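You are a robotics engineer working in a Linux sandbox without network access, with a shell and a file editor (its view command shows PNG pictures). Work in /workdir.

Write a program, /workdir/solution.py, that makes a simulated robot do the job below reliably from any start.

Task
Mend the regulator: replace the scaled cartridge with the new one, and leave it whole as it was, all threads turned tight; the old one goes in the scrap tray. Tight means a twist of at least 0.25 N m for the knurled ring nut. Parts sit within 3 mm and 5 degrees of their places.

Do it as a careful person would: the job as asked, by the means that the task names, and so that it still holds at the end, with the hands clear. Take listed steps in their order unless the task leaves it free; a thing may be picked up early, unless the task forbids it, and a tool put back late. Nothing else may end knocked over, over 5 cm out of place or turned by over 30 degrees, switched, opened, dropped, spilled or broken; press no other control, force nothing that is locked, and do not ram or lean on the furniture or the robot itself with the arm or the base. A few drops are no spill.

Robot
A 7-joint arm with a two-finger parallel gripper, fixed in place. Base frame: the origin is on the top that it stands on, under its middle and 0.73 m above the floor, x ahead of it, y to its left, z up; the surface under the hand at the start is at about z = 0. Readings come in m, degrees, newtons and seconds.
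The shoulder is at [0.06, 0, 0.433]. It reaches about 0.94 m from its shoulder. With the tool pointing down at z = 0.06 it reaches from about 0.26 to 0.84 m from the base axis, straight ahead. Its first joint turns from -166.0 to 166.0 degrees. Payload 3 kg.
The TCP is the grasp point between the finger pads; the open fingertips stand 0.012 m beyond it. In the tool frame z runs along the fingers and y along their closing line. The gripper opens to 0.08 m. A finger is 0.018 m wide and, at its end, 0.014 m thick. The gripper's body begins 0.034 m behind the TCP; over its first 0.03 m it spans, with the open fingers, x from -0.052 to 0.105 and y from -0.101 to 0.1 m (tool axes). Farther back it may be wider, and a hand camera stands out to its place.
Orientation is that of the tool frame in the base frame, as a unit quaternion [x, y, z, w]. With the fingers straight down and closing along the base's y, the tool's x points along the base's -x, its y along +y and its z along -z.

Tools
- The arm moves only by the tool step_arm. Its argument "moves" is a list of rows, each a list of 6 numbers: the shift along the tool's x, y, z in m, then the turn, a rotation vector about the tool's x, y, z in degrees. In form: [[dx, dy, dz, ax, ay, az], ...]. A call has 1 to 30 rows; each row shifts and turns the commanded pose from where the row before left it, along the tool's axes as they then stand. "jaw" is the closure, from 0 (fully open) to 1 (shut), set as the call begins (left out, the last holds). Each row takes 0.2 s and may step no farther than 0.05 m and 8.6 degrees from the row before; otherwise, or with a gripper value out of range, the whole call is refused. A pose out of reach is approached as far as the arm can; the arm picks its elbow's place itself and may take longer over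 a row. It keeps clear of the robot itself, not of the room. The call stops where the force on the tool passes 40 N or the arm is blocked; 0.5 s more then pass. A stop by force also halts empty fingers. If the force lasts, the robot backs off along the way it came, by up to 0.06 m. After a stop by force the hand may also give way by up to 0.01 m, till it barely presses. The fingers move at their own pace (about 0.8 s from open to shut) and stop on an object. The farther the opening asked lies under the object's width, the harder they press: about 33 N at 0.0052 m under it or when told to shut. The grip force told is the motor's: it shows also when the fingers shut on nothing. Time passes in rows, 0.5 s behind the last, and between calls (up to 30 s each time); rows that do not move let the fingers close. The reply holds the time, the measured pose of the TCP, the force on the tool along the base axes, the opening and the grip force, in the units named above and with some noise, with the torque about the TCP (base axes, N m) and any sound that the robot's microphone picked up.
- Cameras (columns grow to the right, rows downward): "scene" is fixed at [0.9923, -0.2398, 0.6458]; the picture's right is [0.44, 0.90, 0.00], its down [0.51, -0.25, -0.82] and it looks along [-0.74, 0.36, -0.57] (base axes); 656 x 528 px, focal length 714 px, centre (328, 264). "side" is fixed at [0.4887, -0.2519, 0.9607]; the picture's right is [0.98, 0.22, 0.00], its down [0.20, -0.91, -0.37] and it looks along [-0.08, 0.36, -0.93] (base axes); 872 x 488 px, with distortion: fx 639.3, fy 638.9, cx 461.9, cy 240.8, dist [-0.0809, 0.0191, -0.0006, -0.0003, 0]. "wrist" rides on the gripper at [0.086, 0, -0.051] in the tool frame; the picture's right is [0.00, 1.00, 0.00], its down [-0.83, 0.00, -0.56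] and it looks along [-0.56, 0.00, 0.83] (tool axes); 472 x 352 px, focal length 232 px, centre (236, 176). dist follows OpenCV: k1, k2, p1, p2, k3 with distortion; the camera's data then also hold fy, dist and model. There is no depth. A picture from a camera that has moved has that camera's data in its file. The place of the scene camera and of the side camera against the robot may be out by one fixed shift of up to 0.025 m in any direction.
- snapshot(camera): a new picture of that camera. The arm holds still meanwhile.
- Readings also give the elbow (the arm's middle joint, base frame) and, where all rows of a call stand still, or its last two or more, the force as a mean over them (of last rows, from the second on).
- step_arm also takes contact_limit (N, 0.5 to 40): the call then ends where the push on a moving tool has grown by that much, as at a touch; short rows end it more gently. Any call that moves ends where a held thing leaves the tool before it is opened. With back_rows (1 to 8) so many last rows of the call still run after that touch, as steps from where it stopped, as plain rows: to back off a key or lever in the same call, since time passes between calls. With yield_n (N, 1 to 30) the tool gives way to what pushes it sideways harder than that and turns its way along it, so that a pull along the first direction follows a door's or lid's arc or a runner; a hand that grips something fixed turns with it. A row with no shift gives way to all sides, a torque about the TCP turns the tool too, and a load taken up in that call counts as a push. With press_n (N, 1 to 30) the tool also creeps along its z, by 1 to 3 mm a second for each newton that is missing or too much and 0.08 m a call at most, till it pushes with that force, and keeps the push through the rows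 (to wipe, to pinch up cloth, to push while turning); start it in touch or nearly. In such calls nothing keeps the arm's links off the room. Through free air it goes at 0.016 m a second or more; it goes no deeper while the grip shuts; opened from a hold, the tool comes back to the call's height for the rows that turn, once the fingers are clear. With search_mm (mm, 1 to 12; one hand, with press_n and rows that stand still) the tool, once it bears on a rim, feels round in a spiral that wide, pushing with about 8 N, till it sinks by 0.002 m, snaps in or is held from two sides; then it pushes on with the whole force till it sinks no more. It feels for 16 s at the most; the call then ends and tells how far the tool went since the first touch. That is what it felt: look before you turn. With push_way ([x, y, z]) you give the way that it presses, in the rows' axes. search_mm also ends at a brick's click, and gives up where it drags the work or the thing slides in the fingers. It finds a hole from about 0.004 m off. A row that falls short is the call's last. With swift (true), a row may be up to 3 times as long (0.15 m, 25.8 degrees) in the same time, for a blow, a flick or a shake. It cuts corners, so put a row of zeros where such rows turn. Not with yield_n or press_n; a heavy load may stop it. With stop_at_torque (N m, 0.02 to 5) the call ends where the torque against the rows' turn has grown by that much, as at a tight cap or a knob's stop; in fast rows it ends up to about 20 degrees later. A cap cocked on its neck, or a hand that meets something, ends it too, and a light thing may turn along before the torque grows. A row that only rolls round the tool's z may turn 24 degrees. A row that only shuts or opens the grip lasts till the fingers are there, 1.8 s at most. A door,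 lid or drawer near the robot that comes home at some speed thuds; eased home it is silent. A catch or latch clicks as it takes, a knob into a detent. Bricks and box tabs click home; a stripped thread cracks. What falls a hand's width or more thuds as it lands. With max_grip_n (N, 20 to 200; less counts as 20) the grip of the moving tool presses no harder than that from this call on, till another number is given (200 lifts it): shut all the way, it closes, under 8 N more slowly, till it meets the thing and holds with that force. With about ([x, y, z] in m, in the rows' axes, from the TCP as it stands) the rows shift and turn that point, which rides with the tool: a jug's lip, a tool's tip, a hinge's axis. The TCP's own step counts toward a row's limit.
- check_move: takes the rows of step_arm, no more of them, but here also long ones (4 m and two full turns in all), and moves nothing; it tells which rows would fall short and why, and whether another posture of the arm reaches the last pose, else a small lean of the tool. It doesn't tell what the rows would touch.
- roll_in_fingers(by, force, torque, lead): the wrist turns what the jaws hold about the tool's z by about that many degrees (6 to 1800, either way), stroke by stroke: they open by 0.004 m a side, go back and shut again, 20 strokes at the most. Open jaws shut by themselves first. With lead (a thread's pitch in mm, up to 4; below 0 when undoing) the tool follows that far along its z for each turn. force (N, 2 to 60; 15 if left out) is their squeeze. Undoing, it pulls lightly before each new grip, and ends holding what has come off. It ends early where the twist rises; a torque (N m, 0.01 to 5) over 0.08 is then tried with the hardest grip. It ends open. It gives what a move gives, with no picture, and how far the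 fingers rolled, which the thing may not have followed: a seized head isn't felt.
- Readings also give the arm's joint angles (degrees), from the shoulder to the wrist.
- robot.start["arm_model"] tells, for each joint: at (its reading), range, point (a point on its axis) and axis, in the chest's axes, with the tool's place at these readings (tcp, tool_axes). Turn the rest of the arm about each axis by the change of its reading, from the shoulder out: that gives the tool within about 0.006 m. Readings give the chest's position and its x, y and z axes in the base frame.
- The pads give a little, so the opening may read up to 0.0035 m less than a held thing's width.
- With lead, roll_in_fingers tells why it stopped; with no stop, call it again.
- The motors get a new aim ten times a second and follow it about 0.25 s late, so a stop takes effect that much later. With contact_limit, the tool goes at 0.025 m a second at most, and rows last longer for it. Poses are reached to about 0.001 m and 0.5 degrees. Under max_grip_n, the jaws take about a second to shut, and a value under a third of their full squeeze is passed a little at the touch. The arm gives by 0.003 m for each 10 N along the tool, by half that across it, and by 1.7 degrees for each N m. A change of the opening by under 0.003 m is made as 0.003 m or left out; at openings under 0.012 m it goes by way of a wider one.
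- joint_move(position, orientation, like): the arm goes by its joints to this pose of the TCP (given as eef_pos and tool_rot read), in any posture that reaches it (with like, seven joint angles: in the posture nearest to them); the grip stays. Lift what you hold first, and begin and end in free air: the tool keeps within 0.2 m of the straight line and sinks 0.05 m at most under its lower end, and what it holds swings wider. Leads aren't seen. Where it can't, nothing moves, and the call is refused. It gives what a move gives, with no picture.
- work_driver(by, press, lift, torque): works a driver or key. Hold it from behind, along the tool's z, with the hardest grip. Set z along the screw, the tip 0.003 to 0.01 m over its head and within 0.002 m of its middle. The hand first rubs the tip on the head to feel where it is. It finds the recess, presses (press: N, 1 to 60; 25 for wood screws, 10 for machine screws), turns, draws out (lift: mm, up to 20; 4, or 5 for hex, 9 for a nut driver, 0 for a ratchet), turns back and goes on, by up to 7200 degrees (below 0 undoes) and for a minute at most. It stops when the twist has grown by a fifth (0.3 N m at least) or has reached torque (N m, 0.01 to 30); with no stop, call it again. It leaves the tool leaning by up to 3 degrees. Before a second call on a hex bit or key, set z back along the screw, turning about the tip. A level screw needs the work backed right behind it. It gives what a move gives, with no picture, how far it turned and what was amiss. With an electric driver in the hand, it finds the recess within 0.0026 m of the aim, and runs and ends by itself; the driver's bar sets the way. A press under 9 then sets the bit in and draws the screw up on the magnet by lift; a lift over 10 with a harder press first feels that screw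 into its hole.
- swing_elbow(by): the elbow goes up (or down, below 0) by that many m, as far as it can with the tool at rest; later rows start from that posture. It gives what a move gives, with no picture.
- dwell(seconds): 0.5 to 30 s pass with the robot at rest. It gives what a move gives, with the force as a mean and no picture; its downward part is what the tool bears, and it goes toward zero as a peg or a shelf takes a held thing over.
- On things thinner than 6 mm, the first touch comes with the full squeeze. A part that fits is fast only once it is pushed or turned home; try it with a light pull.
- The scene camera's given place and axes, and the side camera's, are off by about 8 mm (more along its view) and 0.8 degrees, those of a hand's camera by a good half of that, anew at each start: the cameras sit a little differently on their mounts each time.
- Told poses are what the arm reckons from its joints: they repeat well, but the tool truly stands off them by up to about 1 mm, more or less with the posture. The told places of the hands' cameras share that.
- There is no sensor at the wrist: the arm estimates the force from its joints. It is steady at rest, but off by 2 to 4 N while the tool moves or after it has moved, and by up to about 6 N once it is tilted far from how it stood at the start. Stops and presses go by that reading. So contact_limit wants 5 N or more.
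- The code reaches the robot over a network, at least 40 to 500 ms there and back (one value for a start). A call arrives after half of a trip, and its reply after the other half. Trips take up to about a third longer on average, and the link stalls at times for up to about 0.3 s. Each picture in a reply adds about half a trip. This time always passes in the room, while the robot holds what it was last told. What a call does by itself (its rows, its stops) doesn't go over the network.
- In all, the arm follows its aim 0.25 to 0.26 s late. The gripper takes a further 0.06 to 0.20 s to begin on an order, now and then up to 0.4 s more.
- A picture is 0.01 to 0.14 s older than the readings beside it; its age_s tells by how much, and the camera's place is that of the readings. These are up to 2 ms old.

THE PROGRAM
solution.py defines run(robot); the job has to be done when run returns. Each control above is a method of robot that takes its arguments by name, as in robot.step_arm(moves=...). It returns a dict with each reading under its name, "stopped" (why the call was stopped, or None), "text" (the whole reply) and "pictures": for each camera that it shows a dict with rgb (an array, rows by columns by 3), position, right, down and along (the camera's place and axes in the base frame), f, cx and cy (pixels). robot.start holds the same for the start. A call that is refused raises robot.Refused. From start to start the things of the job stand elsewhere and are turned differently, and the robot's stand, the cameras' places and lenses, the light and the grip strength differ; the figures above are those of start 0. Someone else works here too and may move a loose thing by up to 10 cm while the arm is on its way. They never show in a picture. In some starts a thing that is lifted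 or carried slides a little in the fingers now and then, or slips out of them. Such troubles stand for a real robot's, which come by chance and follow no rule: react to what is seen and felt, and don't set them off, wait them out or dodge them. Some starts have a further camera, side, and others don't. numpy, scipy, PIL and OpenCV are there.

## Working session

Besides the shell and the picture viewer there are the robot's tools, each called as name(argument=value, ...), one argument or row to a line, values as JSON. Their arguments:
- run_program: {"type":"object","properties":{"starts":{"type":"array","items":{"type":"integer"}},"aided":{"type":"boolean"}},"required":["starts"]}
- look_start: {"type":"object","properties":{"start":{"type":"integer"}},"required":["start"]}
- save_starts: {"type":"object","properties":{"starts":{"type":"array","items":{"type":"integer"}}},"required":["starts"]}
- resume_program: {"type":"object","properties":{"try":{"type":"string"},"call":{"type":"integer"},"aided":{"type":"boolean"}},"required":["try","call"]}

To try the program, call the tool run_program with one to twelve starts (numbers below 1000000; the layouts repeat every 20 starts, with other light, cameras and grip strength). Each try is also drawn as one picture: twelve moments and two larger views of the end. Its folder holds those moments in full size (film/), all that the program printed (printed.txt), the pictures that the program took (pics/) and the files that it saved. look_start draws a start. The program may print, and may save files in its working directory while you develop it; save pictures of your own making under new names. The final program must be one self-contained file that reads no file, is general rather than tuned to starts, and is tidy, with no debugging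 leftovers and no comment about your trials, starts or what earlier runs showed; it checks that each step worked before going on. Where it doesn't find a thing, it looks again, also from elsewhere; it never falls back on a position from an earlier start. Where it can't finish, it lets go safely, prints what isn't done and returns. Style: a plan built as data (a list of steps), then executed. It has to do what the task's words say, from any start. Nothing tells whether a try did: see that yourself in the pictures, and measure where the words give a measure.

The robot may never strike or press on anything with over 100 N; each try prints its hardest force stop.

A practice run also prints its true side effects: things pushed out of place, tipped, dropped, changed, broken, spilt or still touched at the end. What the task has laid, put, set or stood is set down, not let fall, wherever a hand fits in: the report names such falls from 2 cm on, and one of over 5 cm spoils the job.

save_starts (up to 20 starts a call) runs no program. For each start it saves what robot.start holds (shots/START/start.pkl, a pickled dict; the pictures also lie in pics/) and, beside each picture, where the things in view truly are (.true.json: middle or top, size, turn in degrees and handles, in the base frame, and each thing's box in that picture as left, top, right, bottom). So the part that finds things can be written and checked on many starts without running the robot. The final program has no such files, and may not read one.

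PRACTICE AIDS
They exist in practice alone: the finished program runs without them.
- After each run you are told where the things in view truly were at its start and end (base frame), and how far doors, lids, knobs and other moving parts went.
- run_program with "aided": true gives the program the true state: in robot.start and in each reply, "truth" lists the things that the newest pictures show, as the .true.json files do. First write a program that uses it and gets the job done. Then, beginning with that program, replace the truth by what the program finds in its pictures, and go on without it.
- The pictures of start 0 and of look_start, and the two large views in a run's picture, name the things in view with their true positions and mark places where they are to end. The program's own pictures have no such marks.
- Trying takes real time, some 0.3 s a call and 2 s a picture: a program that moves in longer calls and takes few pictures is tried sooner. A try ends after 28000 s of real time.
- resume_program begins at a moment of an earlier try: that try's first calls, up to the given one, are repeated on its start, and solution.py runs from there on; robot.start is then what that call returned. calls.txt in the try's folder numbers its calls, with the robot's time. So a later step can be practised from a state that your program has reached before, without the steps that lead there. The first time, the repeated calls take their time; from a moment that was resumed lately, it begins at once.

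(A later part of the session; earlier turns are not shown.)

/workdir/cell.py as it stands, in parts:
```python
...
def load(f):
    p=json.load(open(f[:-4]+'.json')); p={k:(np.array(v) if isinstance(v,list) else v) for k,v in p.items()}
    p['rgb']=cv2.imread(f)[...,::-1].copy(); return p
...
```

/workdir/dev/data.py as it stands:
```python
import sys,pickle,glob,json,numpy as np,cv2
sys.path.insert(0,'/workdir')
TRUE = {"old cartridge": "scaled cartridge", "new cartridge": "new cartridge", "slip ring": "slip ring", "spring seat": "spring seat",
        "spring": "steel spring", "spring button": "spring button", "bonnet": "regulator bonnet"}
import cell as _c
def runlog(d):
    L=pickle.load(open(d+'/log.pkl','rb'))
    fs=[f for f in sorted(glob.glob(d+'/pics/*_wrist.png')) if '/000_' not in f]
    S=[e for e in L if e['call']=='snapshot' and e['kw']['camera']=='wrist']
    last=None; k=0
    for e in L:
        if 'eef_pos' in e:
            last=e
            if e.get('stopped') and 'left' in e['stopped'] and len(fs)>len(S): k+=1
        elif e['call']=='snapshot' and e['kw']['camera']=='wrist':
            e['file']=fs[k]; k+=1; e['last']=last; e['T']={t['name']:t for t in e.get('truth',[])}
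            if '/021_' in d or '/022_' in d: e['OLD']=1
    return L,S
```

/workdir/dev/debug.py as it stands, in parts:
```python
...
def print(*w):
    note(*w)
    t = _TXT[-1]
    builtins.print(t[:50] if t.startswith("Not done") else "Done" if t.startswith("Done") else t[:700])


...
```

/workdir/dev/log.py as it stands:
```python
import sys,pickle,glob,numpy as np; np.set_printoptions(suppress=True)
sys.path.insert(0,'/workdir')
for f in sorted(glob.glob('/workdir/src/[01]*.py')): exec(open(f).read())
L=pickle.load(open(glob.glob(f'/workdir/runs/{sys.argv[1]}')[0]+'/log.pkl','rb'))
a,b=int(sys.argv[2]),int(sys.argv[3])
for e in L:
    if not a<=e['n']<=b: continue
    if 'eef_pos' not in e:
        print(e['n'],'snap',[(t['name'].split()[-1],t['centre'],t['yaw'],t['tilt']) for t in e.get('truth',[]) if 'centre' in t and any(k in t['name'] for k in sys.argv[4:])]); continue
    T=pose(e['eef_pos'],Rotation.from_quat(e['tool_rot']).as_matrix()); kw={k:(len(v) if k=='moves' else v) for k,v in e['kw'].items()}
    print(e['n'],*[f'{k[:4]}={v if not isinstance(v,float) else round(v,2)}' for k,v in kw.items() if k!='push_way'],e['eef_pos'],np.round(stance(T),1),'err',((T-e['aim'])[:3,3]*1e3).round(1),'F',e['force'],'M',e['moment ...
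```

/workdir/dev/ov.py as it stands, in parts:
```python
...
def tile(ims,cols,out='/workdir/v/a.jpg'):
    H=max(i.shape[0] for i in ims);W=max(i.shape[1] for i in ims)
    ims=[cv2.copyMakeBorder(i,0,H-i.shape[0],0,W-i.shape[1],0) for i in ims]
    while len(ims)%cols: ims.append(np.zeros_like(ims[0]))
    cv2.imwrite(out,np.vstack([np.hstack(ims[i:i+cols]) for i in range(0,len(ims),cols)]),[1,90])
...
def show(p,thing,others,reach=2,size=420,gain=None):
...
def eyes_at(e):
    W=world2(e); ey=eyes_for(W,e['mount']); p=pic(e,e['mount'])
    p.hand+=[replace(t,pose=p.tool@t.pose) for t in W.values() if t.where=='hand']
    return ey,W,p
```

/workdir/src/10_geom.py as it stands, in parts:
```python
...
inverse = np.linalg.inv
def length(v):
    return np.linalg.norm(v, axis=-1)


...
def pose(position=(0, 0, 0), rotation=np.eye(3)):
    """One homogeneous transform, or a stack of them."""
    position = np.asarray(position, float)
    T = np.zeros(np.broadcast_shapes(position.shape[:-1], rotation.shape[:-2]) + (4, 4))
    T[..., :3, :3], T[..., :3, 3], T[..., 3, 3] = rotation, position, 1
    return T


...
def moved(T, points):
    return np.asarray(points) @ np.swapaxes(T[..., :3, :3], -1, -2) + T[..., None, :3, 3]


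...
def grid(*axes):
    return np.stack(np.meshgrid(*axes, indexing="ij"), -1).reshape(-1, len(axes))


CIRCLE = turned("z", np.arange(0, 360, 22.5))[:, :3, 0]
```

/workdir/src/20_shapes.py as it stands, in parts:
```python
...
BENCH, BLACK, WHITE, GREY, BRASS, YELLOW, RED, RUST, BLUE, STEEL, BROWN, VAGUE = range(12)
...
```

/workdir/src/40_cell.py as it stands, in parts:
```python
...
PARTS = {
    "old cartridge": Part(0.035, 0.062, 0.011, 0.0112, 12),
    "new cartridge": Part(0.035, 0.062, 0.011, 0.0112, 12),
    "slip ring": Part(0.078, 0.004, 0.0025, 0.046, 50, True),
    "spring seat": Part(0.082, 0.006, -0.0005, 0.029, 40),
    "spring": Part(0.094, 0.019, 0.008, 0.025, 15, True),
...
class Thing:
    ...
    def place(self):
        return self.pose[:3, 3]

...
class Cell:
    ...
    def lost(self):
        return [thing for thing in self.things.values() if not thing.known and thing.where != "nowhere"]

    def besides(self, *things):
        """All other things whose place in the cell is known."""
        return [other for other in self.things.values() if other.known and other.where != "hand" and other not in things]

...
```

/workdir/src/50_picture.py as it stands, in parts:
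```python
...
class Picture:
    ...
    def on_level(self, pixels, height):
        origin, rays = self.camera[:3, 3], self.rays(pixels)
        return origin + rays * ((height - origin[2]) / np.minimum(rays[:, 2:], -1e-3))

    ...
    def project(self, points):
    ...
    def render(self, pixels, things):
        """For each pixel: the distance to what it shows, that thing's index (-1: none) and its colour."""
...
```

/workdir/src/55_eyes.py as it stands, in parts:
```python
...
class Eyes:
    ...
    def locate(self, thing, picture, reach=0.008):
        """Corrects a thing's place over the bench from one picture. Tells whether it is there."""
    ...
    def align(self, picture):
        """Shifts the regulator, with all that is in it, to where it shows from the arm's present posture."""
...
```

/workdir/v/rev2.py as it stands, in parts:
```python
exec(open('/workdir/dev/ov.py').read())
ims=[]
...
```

View /workdir/v/a.jpg

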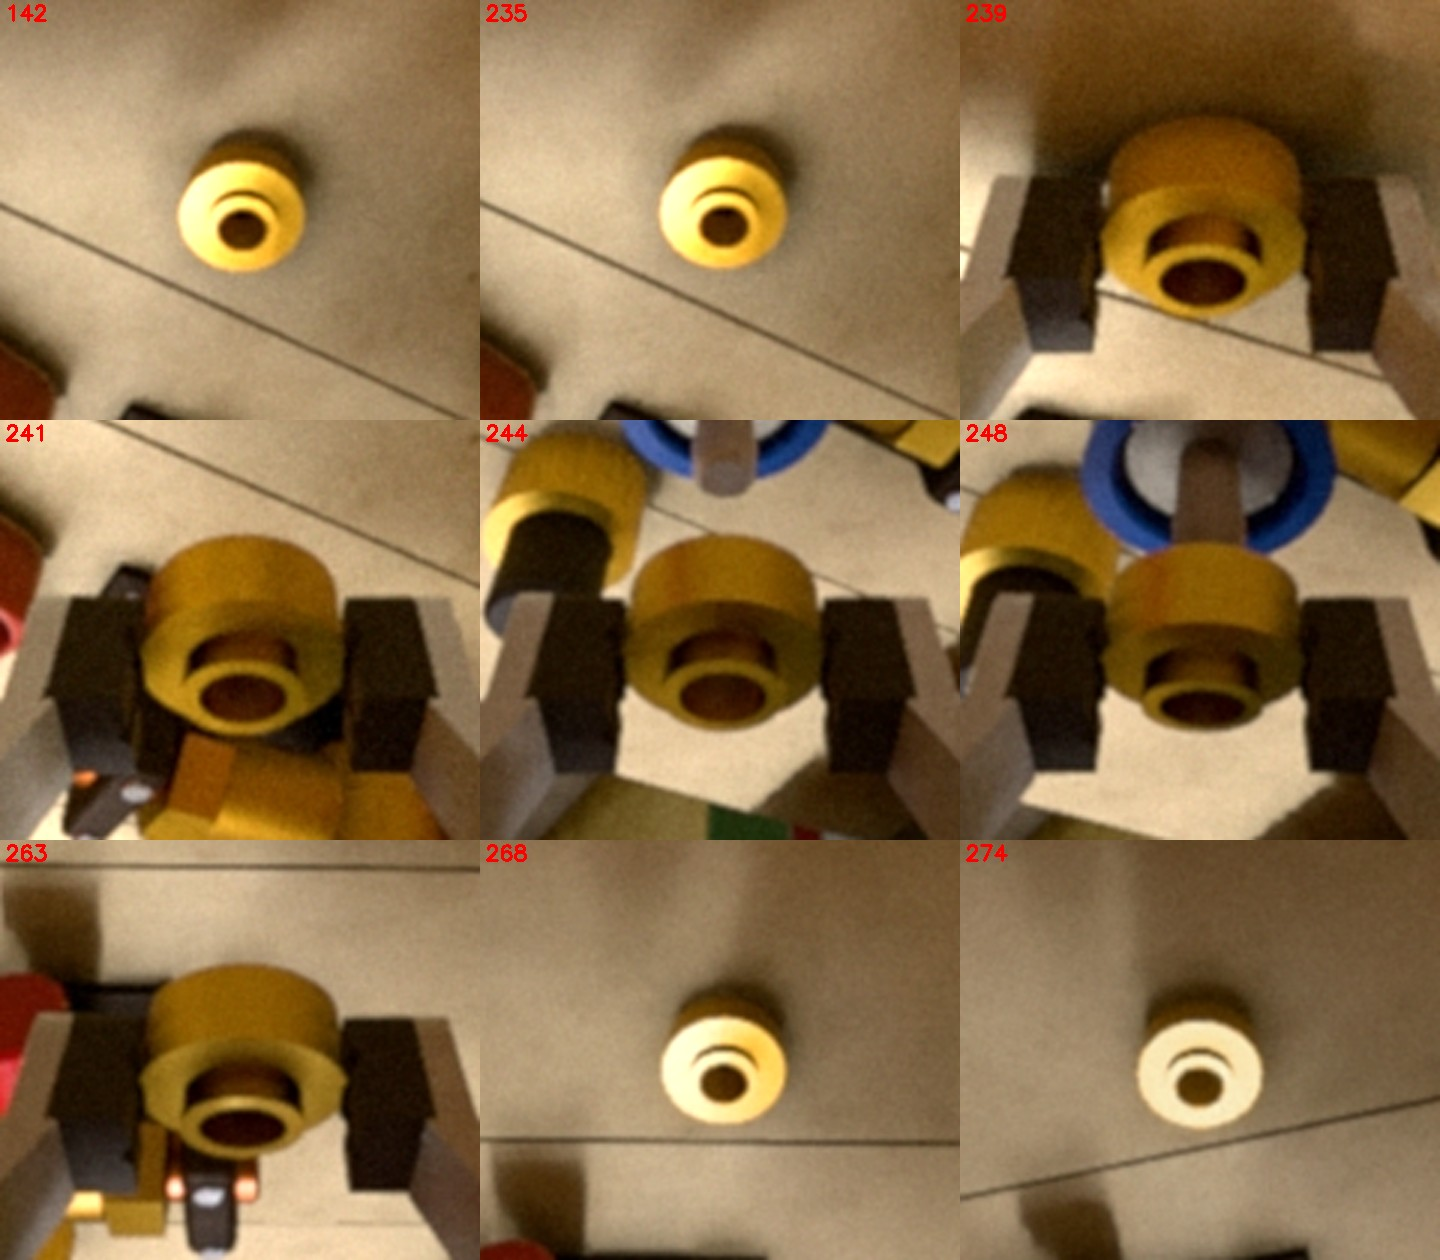

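```bash
cd /workdir && cat > /tmp/a.py <<'E'
exec(open('/workdir/dev/ov.py').read())
L,S=runlog('/workdir/runs/028_start14')
ims=[]
for e in S:
    if e['n'] in (142,235,268,274) :
        ey,W,p=eyes_at(e)
        t=W['spring seat']; T=t.pose
        pts=moved(T,CIRCLE[::4]*0.012+[0,0,.0113])
        px=p.project(pts).round().astype(int)
        print(e['n'],'bench rgb',np.median(p.rgb.reshape(-1,3),0))
        for x,y in px: print('  ',p.rgb[y,x],p.features[y,x].round(2),p.odds[y,x,[BENCH,WHITE,BRASS,YELLOW,VAGUE]].round(1))
        ims.append(show(p,t,ey.cell.besides(t),size=360))
        g=replace(t); ey.locate(g,p); ims.append(show(p,g,ey.cell.besides(t),size=360))
tile(ims,4)
E
OMP_NUM_THREADS=1 python3 /tmp/a.py
```

```text
142 bench rgb [110.  81.  51.]
   [177. 128.  23.] [ 0.16  0.14 -0.98 -2.18] [-1.1 -1.1  2.2  4.1  1.9]
   [201. 149.  37.] [ 0.3   0.12 -0.83 -1.64] [-1.9 -1.9  1.7  3.2  1.1]
   [253. 229. 160.] [ 0.6  -0.07 -0.09 -2.21] [-1.6 -2.  -0.5 -0.7 -1.2]
   [253. 197.  78.] [ 0.54  0.07 -0.53 -1.87] [-3.5 -3.4  0.6  1.3 -0.5]
235 bench rgb [108.  82.  51.]
   [169. 121.  21.] [ 0.1   0.16 -0.98 -2.19] [-1.  -1.   2.5  4.1  2. ]
   [171. 125.  21.] [ 0.12  0.13 -0.98 -1.56] [-0.6 -0.6  2.3  4.6  2.4]
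   [255. 227. 156.] [ 0.58 -0.05 -0.1  -2.08] [-1.9 -1.9 -0.2 -0.3 -1. ]
   [252. 189.  69.] [ 0.49  0.11 -0.59 -1.78] [-3.6 -3.6  0.6  0.9 -0.7]
268 bench rgb [111.  84.  51.]
   [255. 211. 102.] [ 0.42  0.04 -0.4  -2.46] [-3.2 -3.2  0.9  1.4 -0.3]
   [164. 130.  64.] [-0.02  0.08 -0.38 -2.41] [-2.  -2.2  2.1  1.9  0.8]
   [246. 227. 188.] [ 0.39 -0.08  0.05 -2.13] [ 3.4  2.6 -0.3 -0.6  1.6]
   [234. 209. 158.] [ 0.34 -0.04 -0.02 -2.35] [ 3.3  1.  -0.  -0.3  1.2]
274 bench rgb [112.  84.  51.]
   [255. 236. 184.] [ 0.49 -0.08  0.01 -2.36] [ 2.3  0.7 -0.6 -1.   0.4]
   [79. 48.  2.] [-0.71  0.25 -0.89 -2.96] [-1.  -1.   4.2  0.8  2. ]
   [255. 238. 189.] [ 0.49 -0.08  0.02 -2.05] [ 1.3  1.1 -0.5 -1.   0.1]
   [98. 63. 14.] [-0.46  0.19 -0.62 -2.32] [-0.9 -1.   3.8  1.5  2. ]
```

```bash
cd /workdir && cat dev/colstat.py dev/colfit.py; ls v | head -40; ls runs | tr '\n' ' '; du -sh runs; df -h . | tail -1
```

```text
exec(open('/workdir/dev/ov.py').read())
M=pickle.load(open('/workdir/v/mounts.pkl','rb')); F={c:[] for c in range(VAGUE)}; rs=np.random.RandomState(0)
for d in M:
    L,S=runlog(d)
    for e in S[:7]+S[7::3]:
        W=world(e,M[d][1]); p=pic(e,M[d][0]); px=grid(np.arange(0,472,2),np.arange(0,352,2)); th=[t for t in W.values()]
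        for t in th:
            if t.name in('stand','leaflet'): 
                import copy; t.shape=[copy.copy(s) for s in t.shape]
                for s in t.shape: s.colour=VAGUE
        _,o,c=p.render(px*1.,th); fl=moved(inverse(W['regulator'].pose),p.on_level(px,0))
        c[(o<0)&((np.abs(fl[:,0])>.25)|(np.abs(fl[:,1])>.2))]=VAGUE
        lab=c.reshape(236,176).astype(np.uint8); k=np.ones((2,2) if e['step'][0]=='survey' else (3,3),np.uint8); pure=(cv2.erode(lab,k)==cv2.dilate(lab,k)).ravel()
        near=cv2.dilate(((o>=0)&(o<len(th))).reshape(236,176).astype(np.uint8),np.ones((15,15),np.uint8)).ravel()>0
        for cc in F:
            i=np.flatnonzero(pure&(c==cc)&near)
            if len(i)>6: i=rs.choice(i,60); F[cc].append(np.c_[p.features[px[i,1],px[i,0]]])
F={c:np.vstack(v) for c,v in F.items()}; pickle.dump(F,open('/workdir/v/col.pkl','wb'))
N="BENCH BLACK WHITE GREY BRASS YELLOW RED RUST BLUE STEEL BROWN".split()
im=np.full((560,1500,3),255,np.uint8); cols=[(120,200,220),(0,0,0),(200,200,200),(90,120,120),(0,130,180),(0,230,255),(0,0,255),(60,60,150),(255,0,0),(0,180,0),(255,0,255)]
for c,v in F.items():
    m=np.median(v,0); print(N[c],len(v),m.round(2),(1.48*np.median(np.abs(v-m),0)).round(2),v.std(0).round(2))
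for it in range(900):
    for c,v in F.items():
        f=v[rs.randint(len(v))]
        for x,y in ((150+f[1]*160,250-f[2]*130),(850+f[0]*120,250-f[2]*130),(1150+(f[3]+4)*120,150-f[0]*130)): cv2.circle(im,(int(x),int(y)),1,cols[c],-1)
cv2.imwrite('/workdir/v/a.jpg',im)
import pickle,numpy as np
np.set_printoptions(suppress=True,linewidth=200)
F=pickle.load(open('/workdir/v/col.pkl','rb')); N="BENCH BLACK WHITE GREY BRASS YELLOW RED RUST BLUE STEEL BROWN".split(); nu=5
def fit(v):
    v=v[:,:3]
    w=np.ones(len(v))
    for _ in range(30):
        m=w@v/w.sum(); d=v-m; S=(d*w[:,None]).T@d/len(v); a=S[1,0]/S[0,0]; b=np.linalg.solve(S[:2,:2],S[:2,2])
        r=np.c_[d[:,0],d[:,1]-a*d[:,0],d[:,2]-d[:,:2]@b]; s=np.sqrt(w@r**2/len(v)); q=((r/s)**2).sum(1); w=(nu+3)/(nu+q)
    return np.r_[m,s,a,b]
def ll(t,v):
    d=v[:,:3]-t[:3]; r=np.c_[d[:,0],d[:,1]-t[6]*d[:,0],d[:,2]-d[:,:2]@t[7:]]
    return -np.log(t[3:6]).sum()-(nu+3)/2*np.log1p(((r/t[3:6])**2).sum(1)/nu)
T=np.array([fit(v) for v in F.values()]); np.save('/workdir/v/coltab.npy',T)
for c,v in F.items():
    L=np.array([ll(t,v) for t in T]); print('%-7s'%N[c],T[c].round(2),(np.bincount(L.argmax(0),minlength=11)*100//len(v)),'vs bench',round((L[c]>L[0]).mean(),2))
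a.jpg
b.jpg
c.jpg
col.pkl
coltab.npy
e0.npy
mounts.pkl
rev.py
rev2.py
sc0.jpg
sc1.jpg
sd0.jpg
sd1.jpg
walls.py
wr0.jpg
wr1.jpg
002_start0 003_start0 004_start0 005_start0 006_start0 007_start0 008_start0 009_start0 010_start0 011_start0 012_start0 013_start0 014_start0 015_start0 016_start0 017_start0 018_start0 019_start0 019_start5 019_start8 020_start0 021_start0 022_start1 022_start10 022_start2 022_start3 022_start4 022_start5 022_start6 022_start7 022_start8 022_start9 023_start3 024_start0 024_start1 024_start5 024_start6 024_start8 024_start9 025_start0 026_start0 027_start8 028_start0 028_start14 028_start15 028_start5 641M	runs
/dev/vda        252G  2.1G   80G   3% /
```

```bash
cd /workdir && cat > /tmp/a.py <<'E'
exec(open('/workdir/dev/ov.py').read())
F={c:[] for c in range(VAGUE)}; rs=np.random.RandomState(0)
for d in sorted(glob.glob('/workdir/runs/02[4-8]*')):
    try: L,S=runlog(d)
    except Exception as x: print(d,x); continue
    for e in S[7::2]:
        ey,W,p=eyes_at(e)
        if ey.cell.lost(): continue
        px=grid(np.arange(0,472,2),np.arange(0,352,2)); th=ey.cell.besides()+p.hand
        _,o,c=p.render(px*1.,th); fl=moved(inverse(W['regulator'].pose),p.on_level(px,0))
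        c[(o<0)&((np.abs(fl[:,0])>.3)|(np.abs(fl[:,1])>.25))]=VAGUE
        for i,t in enumerate(th):
            if t.name in('leaflet','stand','walls'): c[o==i]=VAGUE
        lab=c.reshape(236,176).astype(np.uint8); k=np.ones((3,3),np.uint8); pure=(cv2.erode(lab,k)==cv2.dilate(lab,k)).ravel()
        for cc in F:
            i=np.flatnonzero(pure&(c==cc))
            if len(i)>6: i=rs.choice(i,100); F[cc].append(np.c_[p.features[px[i,1],px[i,0]]])
F={c:np.vstack(v) for c,v in F.items()}; pickle.dump(F,open('/workdir/v/col2.pkl','wb'))
N="BENCH BLACK WHITE GREY BRASS YELLOW RED RUST BLUE STEEL BROWN".split()
for c,v in F.items():
    h=v[v[:,0]>.25]
    print(N[c],len(v),np.percentile(v[:,0],[1,10,50,90,97,99,99.9]).round(2),'bright',round(len(h)/len(v),3),np.percentile(h[:,1:3],[10,50,90],axis=0).T.round(2).tolist() if len(h) else '')
E
OMP_NUM_THREADS=1 python3 /tmp/a.py
```

```text
/workdir/runs/025_start0 [Errno 2] No such file or directory: '/workdir/runs/025_start0/log.pkl'
/workdir/runs/026_start0 [Errno 2] No such file or directory: '/workdir/runs/026_start0/log.pkl'
/workdir/runs/027_start8 [Errno 2] No such file or directory: '/workdir/runs/027_start8/log.pkl'
BENCH 29700 [-1.11 -0.55 -0.06  0.15  0.24  0.34  0.57] bright 0.028 [[-0.07, -0.03, -0.01], [0.01, 0.04, 0.1]]
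BLACK 29200 [-2.71 -2.39 -1.8  -0.99 -0.42  0.11  0.48] bright 0.007 [[-0.14, -0.09, -0.07], [0.15, 0.18, 0.24]]
WHITE 13200 [-1.48 -0.88 -0.26  0.19  0.29  0.33  0.5 ] bright 0.056 [[-0.09, -0.07, -0.05], [0.12, 0.14, 0.16]]
GREY 6400 [-2.09 -1.7  -0.96 -0.53 -0.37 -0.25 -0.22] bright 0.0 
BRASS 26800 [-1.76 -1.11 -0.62 -0.03  0.21  0.35  0.5 ] bright 0.023 [[-0.04, 0.08, 0.13], [-0.61, -0.32, -0.05]]
YELLOW 16200 [-0.93 -0.57 -0.13  0.23  0.3   0.38  0.72] bright 0.081 [[0.08, 0.12, 0.14], [-1.4, -1.24, -0.55]]
RED 23200 [-1.73 -1.32 -0.82 -0.24 -0.05  0.08  0.25] bright 0.001 [[0.32, 0.39, 0.44], [0.2, 0.23, 0.28]]
RUST 16300 [-1.73 -1.31 -0.92 -0.48 -0.31 -0.17  0.08] bright 0.0 
BLUE 17900 [-2.59 -2.1  -1.42 -0.74 -0.44 -0.33  0.  ] bright 0.0 
STEEL 17100 [-1.9  -1.26 -0.67 -0.05  0.15  0.27  0.52] bright 0.012 [[-0.14, -0.08, -0.05], [0.09, 0.16, 0.25]]
BROWN 9400 [-1.78 -1.26 -0.72 -0.37 -0.23 -0.07  0.11] bright 0.0 
```

```bash
cd /workdir && python3 dev/log.py '028_start14' 274 324 | sed -E 's/posi=.*like=//; s/orie=\[[^]]*\]//' | sed -E 's/([0-9]\.[0-9]{4})[0-9]+/\1/g' | cut -c1-230; ls runs/028_start14
```

```text
274 snap []
275 move=1 jaw=0.16 [0.2754, 0.2983, 0.1051] [164.9   0. ] err [-0.3 -0.2 -0.8] F [-2.1, -1.0, 2.1] M -0.02 0.0668 
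276 move=30 cont=16 [0.2751, 0.2983, 0.2561] [164.9   0. ] err [-0.6 -0.2  0.2] F [-1.1, -2.1, -0.7] M -0.08 0.0668 
277 move=20 cont=16 [0.2756, 0.2987, 0.3563] [164.9   0. ] err [-0.1  0.2  0.4] F [-1.6, -1.8, -0.4] M -0.05 0.0668 
278 move=5 cont=16 [0.2753, 0.2985, 0.3765] [164.9   0. ] err [-0.4 -0.   0.6] F [-0.9, -0.5, -0.9] M -0.14 0.0668 
279 [45.7358, 9.9060, 0.0, 139.4994, 16.2165, 58.5515, 16.5142]  [0.3043, 0.3022, 0.2203] [17.1 29.9] err [  28.6    3.7 -155.6] F [-2.9, -0.3, 2.2] M 0.11 0.0668 
280 move=1 jaw=0.0 [0.3041, 0.3025, 0.2203] [17.2 29.9] err [ 0.  -0.   0.1] F [-3.2, -0.3, 2.0] M 0.1 0.0801 
281 snap []
282 [58.7832, 11.7565, 0.0, 136.4759, -10.4599, 60.8800, -11.0253]  [0.2861, 0.3253, 0.2204] [77.6 29.9] err [-18.   22.8   0.2] F [-3.3, -1.2, 2.7] M 0.22 0.0801 
283 snap []
284 [55.6831, 20.6164, 0.0, 158.4465, 0.0230, 0.9375, 87.4948]  [0.2654, 0.3016, 0.1102] [-31.7  -0.2] err [ -21.   -23.5 -110. ] F [-0.8, -0.5, 2.6] M 0.08 0.0801 
285 move=1 [0.2656, 0.3016, 0.09] [-31.7  -0.1] err [-0.3  0.1 -0.2] F [-1.0, -1.4, 1.5] M 0.02 0.0801 
286 snap []
287 move=2 [0.2654, 0.3011, 0.1283] [-31.7  -0.1] err [-0.5 -0.4 -0.1] F [-1.8, 0.0, -0.8] M -0.1 0.0801 
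288 [54.2176, 19.2239, 0.0, 146.9736, 3.2538, 28.7619, 2.9944]  [0.2845, 0.3131, 0.1282] [47.9 14.9] err [18.6 11.6 -0.2] F [-2.9, -2.1, 1.7] M 0.13 0.0801 
289 move=2 [0.2845, 0.313, 0.0884] [47.9 15. ] err [ 0.3 -0.1 -0. ] F [-4.4, 0.0, 2.9] M 0.05 0.0801 
290 snap []
291 move=2 [0.2842, 0.3127, 0.1284] [47.8 14.8] err [ 0.  -0.4  0. ] F [-3.9, -0.8, 1.4] M 0.03 0.0801 
292 [54.4952, 16.7589, 0.0, 158.8051, 0.0020, 4.4364, -73.6721]  [0.2747, 0.3011, 0.1288] [128.2  -0.1] err [ -9.5 -12.    0.4] F [-0.8, 0.0, 1.8] M -0.03 0.0801 
293 move=2 [0.2744, 0.3012, 0.0906] [128.   -0.1] err [-0.5  0.2  0.4] F [-3.6, -0.5, 1.2] M 0.04 0.0801 
294 snap []
295 move=2 [0.2741, 0.3004, 0.1305] [128.   -0.1] err [-0.8 -0.6  0.3] F [-2.7, -0.9, -1.0] M -0.19 0.0801 
296 [51.8655, 13.2601, 0.0, 158.4368, -26.8699, 25.0359, -192.2029]  [0.2577, 0.2458, 0.13] [-90.1 -17.9] err [-17.2 -55.2  -0.2] F [-1.3, 0.2, 3.8] M 0.0 0.0801 
297 move=1 [0.2573, 0.2452, 0.1055] [-90.1 -18. ] err [-0.3 -0.5 -0.3] F [-1.7, -2.0, 3.6] M -0.03 0.0801 
298 move=1 jaw=0.41 [0.2572, 0.2452, 0.1056] [-90.1 -17.9] err [-0.4 -0.5 -0.2] F [-1.6, -1.9, 3.6] M -0.03 0.0469 
299 snap []
300 move=2 [0.2578, 0.2454, 0.0622] [-90.1 -17.9] err [ 0.2 -0.4  0.1] F [-2.3, -3.1, 1.4] M 0.08 0.0469 
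301 move=10 cont=8 [0.2579, 0.2456, 0.0174] [-90.1 -17.9] err [ 0.3 -0.2  0.3] F [-2.4, -2.7, 4.3] M 0.16 0.0469 
302 move=1 jaw=1.0 [0.2579, 0.2456, 0.0175] [-90.  -17.8] err [ 0.3 -0.2  0.4] F [-2.2, -2.8, 4.3] M 0.16 0.0283 
303 snap []
304 move=16 cont=12.0 [0.2578, 0.2459, 0.0965] [-90.1 -17.9] err [ 0.2  0.1 -0.2] F [-1.5, -2.5, -0.1] M -0.02 0.0283 
305 snap []
306 move=2 [0.2571, 0.2456, 0.152] [-90.  -17.8] err [-0.5 -0.2 -0.3] F [-3.8, -1.9, 1.8] M 0.06 0.0283 
307 move=4 cont=16 [0.2574, 0.2456, 0.1722] [-90.1 -17.8] err [-0.2 -0.2 -0.1] F [-3.3, -1.1, 0.8] M -0.03 0.0283 
308 move=4 cont=16 [0.2569, 0.2456, 0.1917] [-90.1 -17.9] err [-0.7 -0.1 -0.6] F [-2.4, -1.8, -0.7] M 0.02 0.0283 
309 move=4 cont=16 [0.2573, 0.246, 0.2123] [-90.1 -17.8] err [-0.3  0.3  0.1] F [-1.1, 0.6, -0.5] M -0.14 0.0283 
310 move=4 cont=16 [0.257, 0.2455, 0.2321] [-90.1 -17.8] err [-0.6 -0.2 -0.1] F [-1.2, -0.7, 1.5] M -0.11 0.0283 
311 [69.8427, 43.5492, 0.0, 103.7191, 12.6119, 93.8846, 7.6786]  [0.1608, 0.4099, 0.1531] [55.8 62.2] err [-96.8 164.2 -79.1] F [-0.7, -1.3, 5.2] M 0.08 0.0283 
312 snap []
313 move=1 [0.1607, 0.4091, 0.1529] [55.8 62.1] err [-0.5 -0.1  0.2] F [-0.2, 0.1, 4.8] M 0.11 0.0283 
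314 move=12 cont=8 [0.1618, 0.4097, 0.1327] [55.8 62.1] err [ 0.6  0.5 38.4] F [-1.8, -2.4, 4.0] M 0.04 0.0283 stopped in row 6: the force on the tool changed by
315 move=8 cont=8 [0.1617, 0.4095, 0.1314] [55.8 62.1] err [ 0.5  0.3 37. ] F [-1.0, -2.0, 3.3] M 0.17 0.0283 stopped in row 2: the force on the tool changed by
316 snap []
317 move=2 pres=9 sear=2 [0.1634, 0.4083, 0.13] [54.4 61.9] err [ 2.2 -0.9 -1.4] F [0.3, -0.1, 12.7] M 0.26 0.0283 
318 move=3 [0.1607, 0.4084, 0.1302] [56.8 62.1] err [-0.4 -0.8 -0.1] F [1.6, -1.9, 11.0] M 0.0 0.0283 
319 move=9 cont=16 [0.1601, 0.4073, 0.1678] [56.7 62.1] err [-1.  -1.9 -2.5] F [-1.1, -1.5, 1.8] M 0.22 0.0283 
320 [31.3585, 25.9829, 0.0, 155.2533, 111.3622, 62.4094, -1.3026]  [0.2773, 0.2878, 0.1201] [-79.5  62. ] err [ 116.2 -121.4  -50.2] F [1.8, 3.2, -2.7] M 0.23 0.0283 
321 move=1 [0.2769, 0.2876, 0.1004] [-79.3  62.1] err [ 0.1 -0.   0.1] F [3.1, 3.2, -2.4] M 0.32 0.0283 
322 snap []
323 move=1 [0.2764, 0.2876, 0.1] [-79.3  62.1] err [-0.4 -0.  -0.3] F [3.1, 2.9, -2.4] M 0.29 0.0283 
324 move=16 cont=8 [0.2771, 0.2874, 0.0249] [-79.4  61.9] err [ 0.3 -0.3  2.8] F [4.8, 3.8, -1.5] M 0.45 0.0283 stopped in row 16: the force on the tool changed b
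calls.txt
film
film.png
log.pkl
log.txt
pics
printed.txt
solution.py
```

```bash
cd /workdir && cat > /tmp/a.py <<'E'
exec(open('/workdir/dev/ov.py').read())
L,S=runlog('/workdir/runs/028_start14')
ims=[]
for e in S:
    if e['n'] in (281,283,286,290,294,299) :
        ey,W,p=eyes_at(e)
        im=p.rgb[:,:,::-1]; im=np.clip(im*230/np.percentile(im,98),0,255).astype(np.uint8).copy()
        for q,col in (((.2757,.2985,.008),(0,255,0)),((.2578,.2449,.008),(255,0,0))):
            c=p.project([q])[0].astype(int); cv2.circle(im,tuple(c.tolist()),25,col,1)
        cv2.putText(im,str(e['n']),(5,20),0,.7,(0,0,255),2); ims.append(im)
tile(ims,3)
E
OMP_NUM_THREADS=1 python3 /tmp/a.py
```

```text
(no output)
```

View /workdir/v/a.jpg

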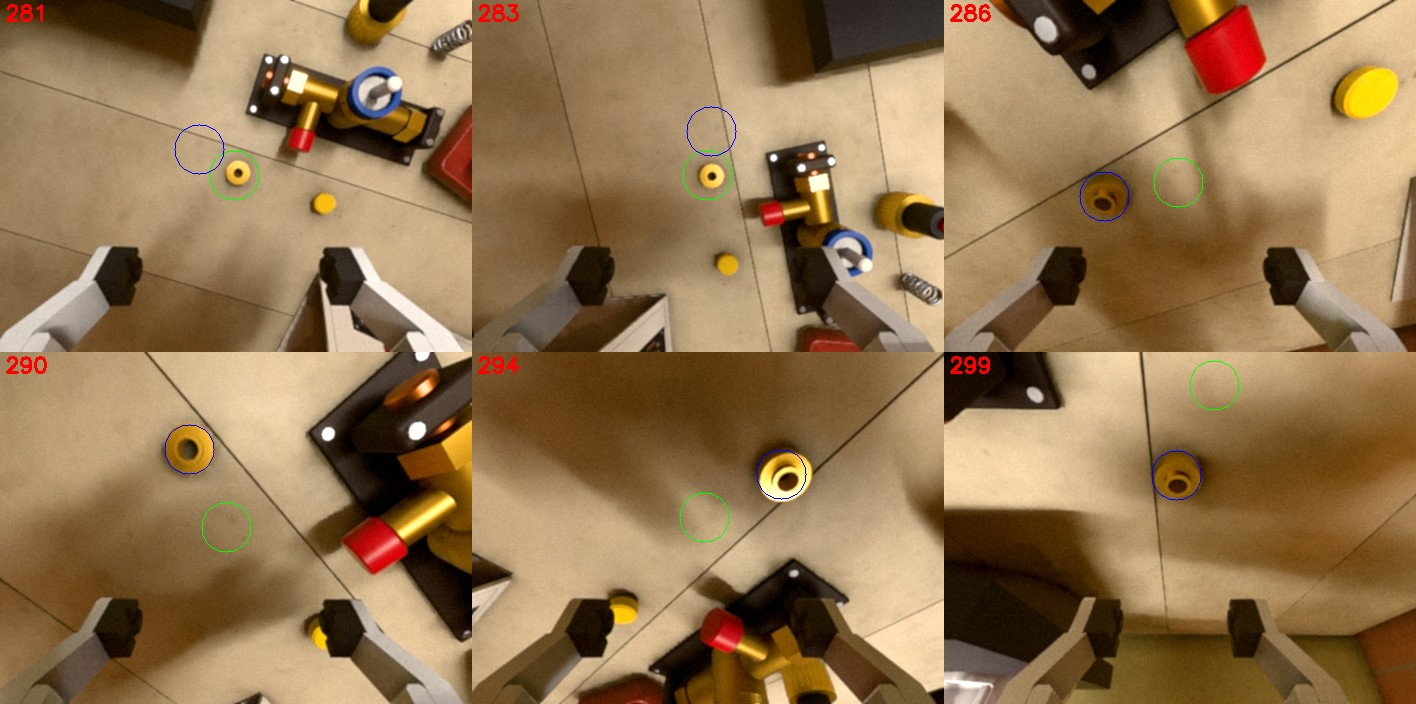

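```bash
cd /workdir && cp -r src bak/src_ctx5_start
cat > dev/colfit.py <<'E'
import pickle,numpy as np
from scipy.optimize import minimize
np.set_printoptions(suppress=True,linewidth=200)
A=pickle.load(open('/workdir/v/col.pkl','rb')); B=pickle.load(open('/workdir/v/col2.pkl','rb')); N="BENCH BLACK WHITE GREY BRASS YELLOW RED RUST BLUE STEEL BROWN".split(); nu=5
T0=np.load('/workdir/v/coltab.npy')
def ll(t,v):
    d=v[:,:3]-t[:3]; r=np.c_[d[:,0]/np.where(d[:,0]<0,t[3],t[4]),(d[:,1]-t[7]*d[:,0])/t[5],(d[:,2]-d[:,:2]@t[8:])/t[6]]
    return -np.log(abs((t[3]+t[4])/2*t[5]*t[6]))-4*np.log1p((r**2).sum(1)/nu)
F={c:np.vstack([A[c][::max(len(A[c])//8000,1)],B[c][::max(len(B[c])//8000,1)]]) for c in A}
T=[]
for c,v in F.items():
    t=np.r_[T0[c,:4],T0[c,3:]]
    T.append(minimize(lambda t:-np.logaddexp(ll(t,v),-2).mean(),t,method='Powell').x)
T=np.array(T); np.save('/workdir/v/coltab2.npy',T)
for c,v in F.items():
    L=np.array([ll(t,v) for t in T]); print('%-7s'%N[c],T[c].round(2),(np.bincount(L.argmax(0),minlength=11)*100//len(v)),'vs bench',round((L[c]>L[0]).mean(),2))
E
OMP_NUM_THREADS=1 python3 dev/colfit.py
```

```text
BENCH   [-0.14  0.02 -0.02 -0.27  0.27  0.02  0.02 -0.13  0.03 -1.27] [100   0   0   0   0   0   0   0   0   0   0] vs bench 0.0
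BLACK   [-1.65  0.18 -0.03 -0.52  0.52  0.09  0.17 -0.2  -0.08 -0.93] [100   0   0   0   0   0   0   0   0   0   0] vs bench 0.0
WHITE   [-0.23 -0.01  0.08 -0.35  0.35  0.04  0.04 -0.12  0.05 -1.06] [100   0   0   0   0   0   0   0   0   0   0] vs bench 0.0
GREY    [-0.87  0.14 -0.19 -0.43  0.43  0.06  0.11 -0.17 -0.25 -1.97] [100   0   0   0   0   0   0   0   0   0   0] vs bench 0.0
BRASS   [-0.6   0.26 -1.06 -0.34  0.34  0.05  0.2  -0.18  0.05 -1.66] [100   0   0   0   0   0   0   0   0   0   0] vs bench 0.0
YELLOW  [-0.16  0.17 -1.3  -0.26  0.26  0.03  0.19 -0.11 -0.27 -4.13] [100   0   0   0   0   0   0   0   0   0   0] vs bench 0.0
RED     [-0.84  1.36  0.22 -0.32  0.32  0.24  0.18 -0.28  0.51  0.7 ] [100   0   0   0   0   0   0   0   0   0   0] vs bench 0.0
RUST    [-0.95  0.84 -0.3  -0.25  0.25  0.15  0.16 -0.34  0.45  0.12] [100   0   0   0   0   0   0   0   0   0   0] vs bench 0.0
BLUE    [-1.45 -0.7   0.77 -0.48  0.48  0.27  0.06  0.18 -0.15 -0.21] [100   0   0   0   0   0   0   0   0   0   0] vs bench 0.0
STEEL   [-0.6   0.02  0.03 -0.43  0.43  0.06  0.06 -0.17 -0.01 -1.21] [100   0   0   0   0   0   0   0   0   0   0] vs bench 0.0
BROWN   [-0.8   0.32 -0.75 -0.36  0.36  0.06  0.14 -0.18  0.04 -1.8 ] [100   0   0   0   0   0   0   0   0   0   0] vs bench 0.0/workdir/dev/colfit.py:8: RuntimeWarning: divide by zero encountered in log
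  return -np.log(abs((t[3]+t[4])/2*t[5]*t[6]))-4*np.log1p((r**2).sum(1)/nu)
scipy/optimize/_optimize.py:2541: RuntimeWarning: invalid value encountered in scalar subtract
  p = (x - v) * tmp2 - (x - w) * tmp1
scipy/optimize/_optimize.py:2542: RuntimeWarning: invalid value encountered in scalar subtract
  tmp2 = 2.0 * (tmp2 - tmp1)
scipy/optimize/_optimize.py:2540: RuntimeWarning: invalid value encountered in scalar subtract
  tmp2 = (x - v) * (fx - fw)
```

```bash
cd /workdir && sed -i "s/,t,method='Powell').x)/,t,method='L-BFGS-B',bounds=[(-3,3)]*3+[(.1,1),(.1,1),(.028,1),(.03,1)]+[(-6,6)]*3).x)/" dev/colfit.py && OMP_NUM_THREADS=1 python3 dev/colfit.py
```

```text
BENCH   [ 0.03 -0.01  0.01  0.35  0.11  0.03  0.03 -0.13  0.04 -1.17] [77  2  1 10  0  0  0  0  0  3  3] vs bench 0.0
BLACK   [-1.99  0.25 -0.06  0.31  0.71  0.09  0.16 -0.21 -0.08 -0.95] [ 0 82  2  4  0  0  0  0  0  8  1] vs bench 0.96
WHITE   [ 0.13 -0.06  0.13  0.48  0.1   0.03  0.03 -0.11  0.04 -0.93] [ 2  4 58 11  0  0  0  0  0 22  0] vs bench 0.86
GREY    [-0.81  0.13 -0.19  0.35  0.24  0.04  0.09 -0.2  -0.19 -1.83] [ 5 13  1 66  0  0  0  0  4  5  3] vs bench 0.91
BRASS   [-0.7   0.27 -1.12  0.26  0.39  0.05  0.18 -0.18  0.16 -1.42] [ 1  1  0  1 74  6  0  1  0  0 12] vs bench 0.95
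YELLOW  [-0.09  0.16 -1.29  0.3   0.2   0.03  0.19 -0.11 -0.24 -3.92] [ 0  0  0  0 18 78  0  0  0  0  0] vs bench 0.99
RED     [-0.86  1.39  0.22  0.29  0.32  0.2   0.17 -0.26  0.56  0.85] [ 0  0  0  0  0  0 79 17  0  0  0] vs bench 0.98
RUST    [-0.98  0.86 -0.32  0.23  0.27  0.14  0.15 -0.33  0.52  0.24] [ 0  1  0  0  0  0  1 93  0  1  1] vs bench 0.96
BLUE    [-1.44 -0.73  0.77  0.42  0.4   0.24  0.05  0.2  -0.13 -0.2 ] [ 0  5  0  0  0  0  0  0 90  2  0] vs bench 0.97
STEEL   [-0.31 -0.03  0.09  0.55  0.25  0.06  0.05 -0.17 -0.01 -1.22] [ 5 11 21 19  0  0  0  0  0 41  1] vs bench 0.86
BROWN   [-0.52  0.27 -0.64  0.43  0.16  0.05  0.12 -0.18  0.1  -1.76] [ 0  2  0  3  5  0  0  1  0  0 84] vs bench 0.98
```

```bash
cd /workdir && cat > dev/bench_locate.py <<'E'
exec(open('/workdir/dev/ov.py').read())
import re,collections
rs=np.random.RandomState(0); R=collections.defaultdict(list)
_fit=fit; LAST={}
def fit(*a,**k):
    LAST['s']=_fit(*a,**k); return LAST['s']
for d in sorted(glob.glob('/workdir/runs/'+sys.argv[1])):
    try: L,S=runlog(d); txt=open(d+'/log.txt').read()
    except Exception: continue
    S={e['n']:e for e in S}
    for n,name in re.findall(r'(\d+) locate \w+ ([a-z ]+) \[',txt):
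        if name not in PARTS: continue
        ey,W,p=eyes_at(S[int(n)]); t=W[name]
        if t.where not in('bench','regulator'): continue
        P=t.place.copy()
        if t.where=='bench': t.pose=pose(np.r_[rs.uniform(-.004,.004,2),0])@t.pose; ok=ey.locate(t,p)
        else: ey.align(p); P=t.place.copy(); ok=ey.locate(t,p,0)
        err=length(t.place-P)*1e3; R[name,t.where].append((err,LAST['s']))
        if not ok or err>2: print(d[-11:],n,name,t.where,ok,round(err,1),round(LAST['s'],2))
for k,v in sorted(R.items()):
    v=np.array(v); print(k,len(v),'err',np.percentile(v[:,0],[50,90]).round(2),'share',np.percentile(v[:,1],[0,10,50]).round(2))
E
time OMP_NUM_THREADS=1 python3 dev/bench_locate.py '02[48]*'
```

```text
/024_start1 220 spring button regulator True 2.1 0.91
/024_start6 149 new cartridge bench False 5.0 0.11
/024_start8 117 spring seat regulator False 0.0 0.73
/024_start9 107 spring seat regulator False 0.0 0.66
028_start14 128 spring seat regulator False 0.0 0.48
028_start14 235 spring seat bench False 4.3 0.31
028_start14 268 spring seat bench True 2.1 0.57
028_start14 274 spring seat bench False 2.9 0.56
('bonnet', 'bench') 16 err [0.3  0.78] share [0.71 0.74 0.81]
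('bonnet', 'regulator') 16 err [0.62 0.95] share [0.76 0.78 0.9 ]
('new cartridge', 'bench') 10 err [0.61 1.42] share [0.11 0.76 0.91]
('new cartridge', 'regulator') 10 err [0.47 0.76] share [0.83 0.87 0.88]
('old cartridge', 'regulator') 10 err [0.27 0.8 ] share [0.64 0.69 0.79]
('slip ring', 'bench') 19 err [0.36 1.05] share [0.89 0.9  0.96]
('slip ring', 'regulator') 21 err [0.4  0.83] share [0.64 0.69 0.84]
('spring', 'bench') 20 err [0.57 0.88] share [0.57 0.68 0.77]
('spring', 'regulator') 28 err [0.28 0.88] share [0.59 0.65 0.78]
('spring button', 'bench') 16 err [0.46 0.91] share [0.77 0.84 0.93]
('spring button', 'regulator') 16 err [0.63 0.95] share [0.72 0.83 0.93]
('spring seat', 'bench') 22 err [0.6  2.02] share [0.31 0.59 0.95]
('spring seat', 'regulator') 20 err [0.34 0.72] share [0.48 0.55 0.7 ]
real	1m13.223s
user	1m11.665s
sys	0m0.466s
```

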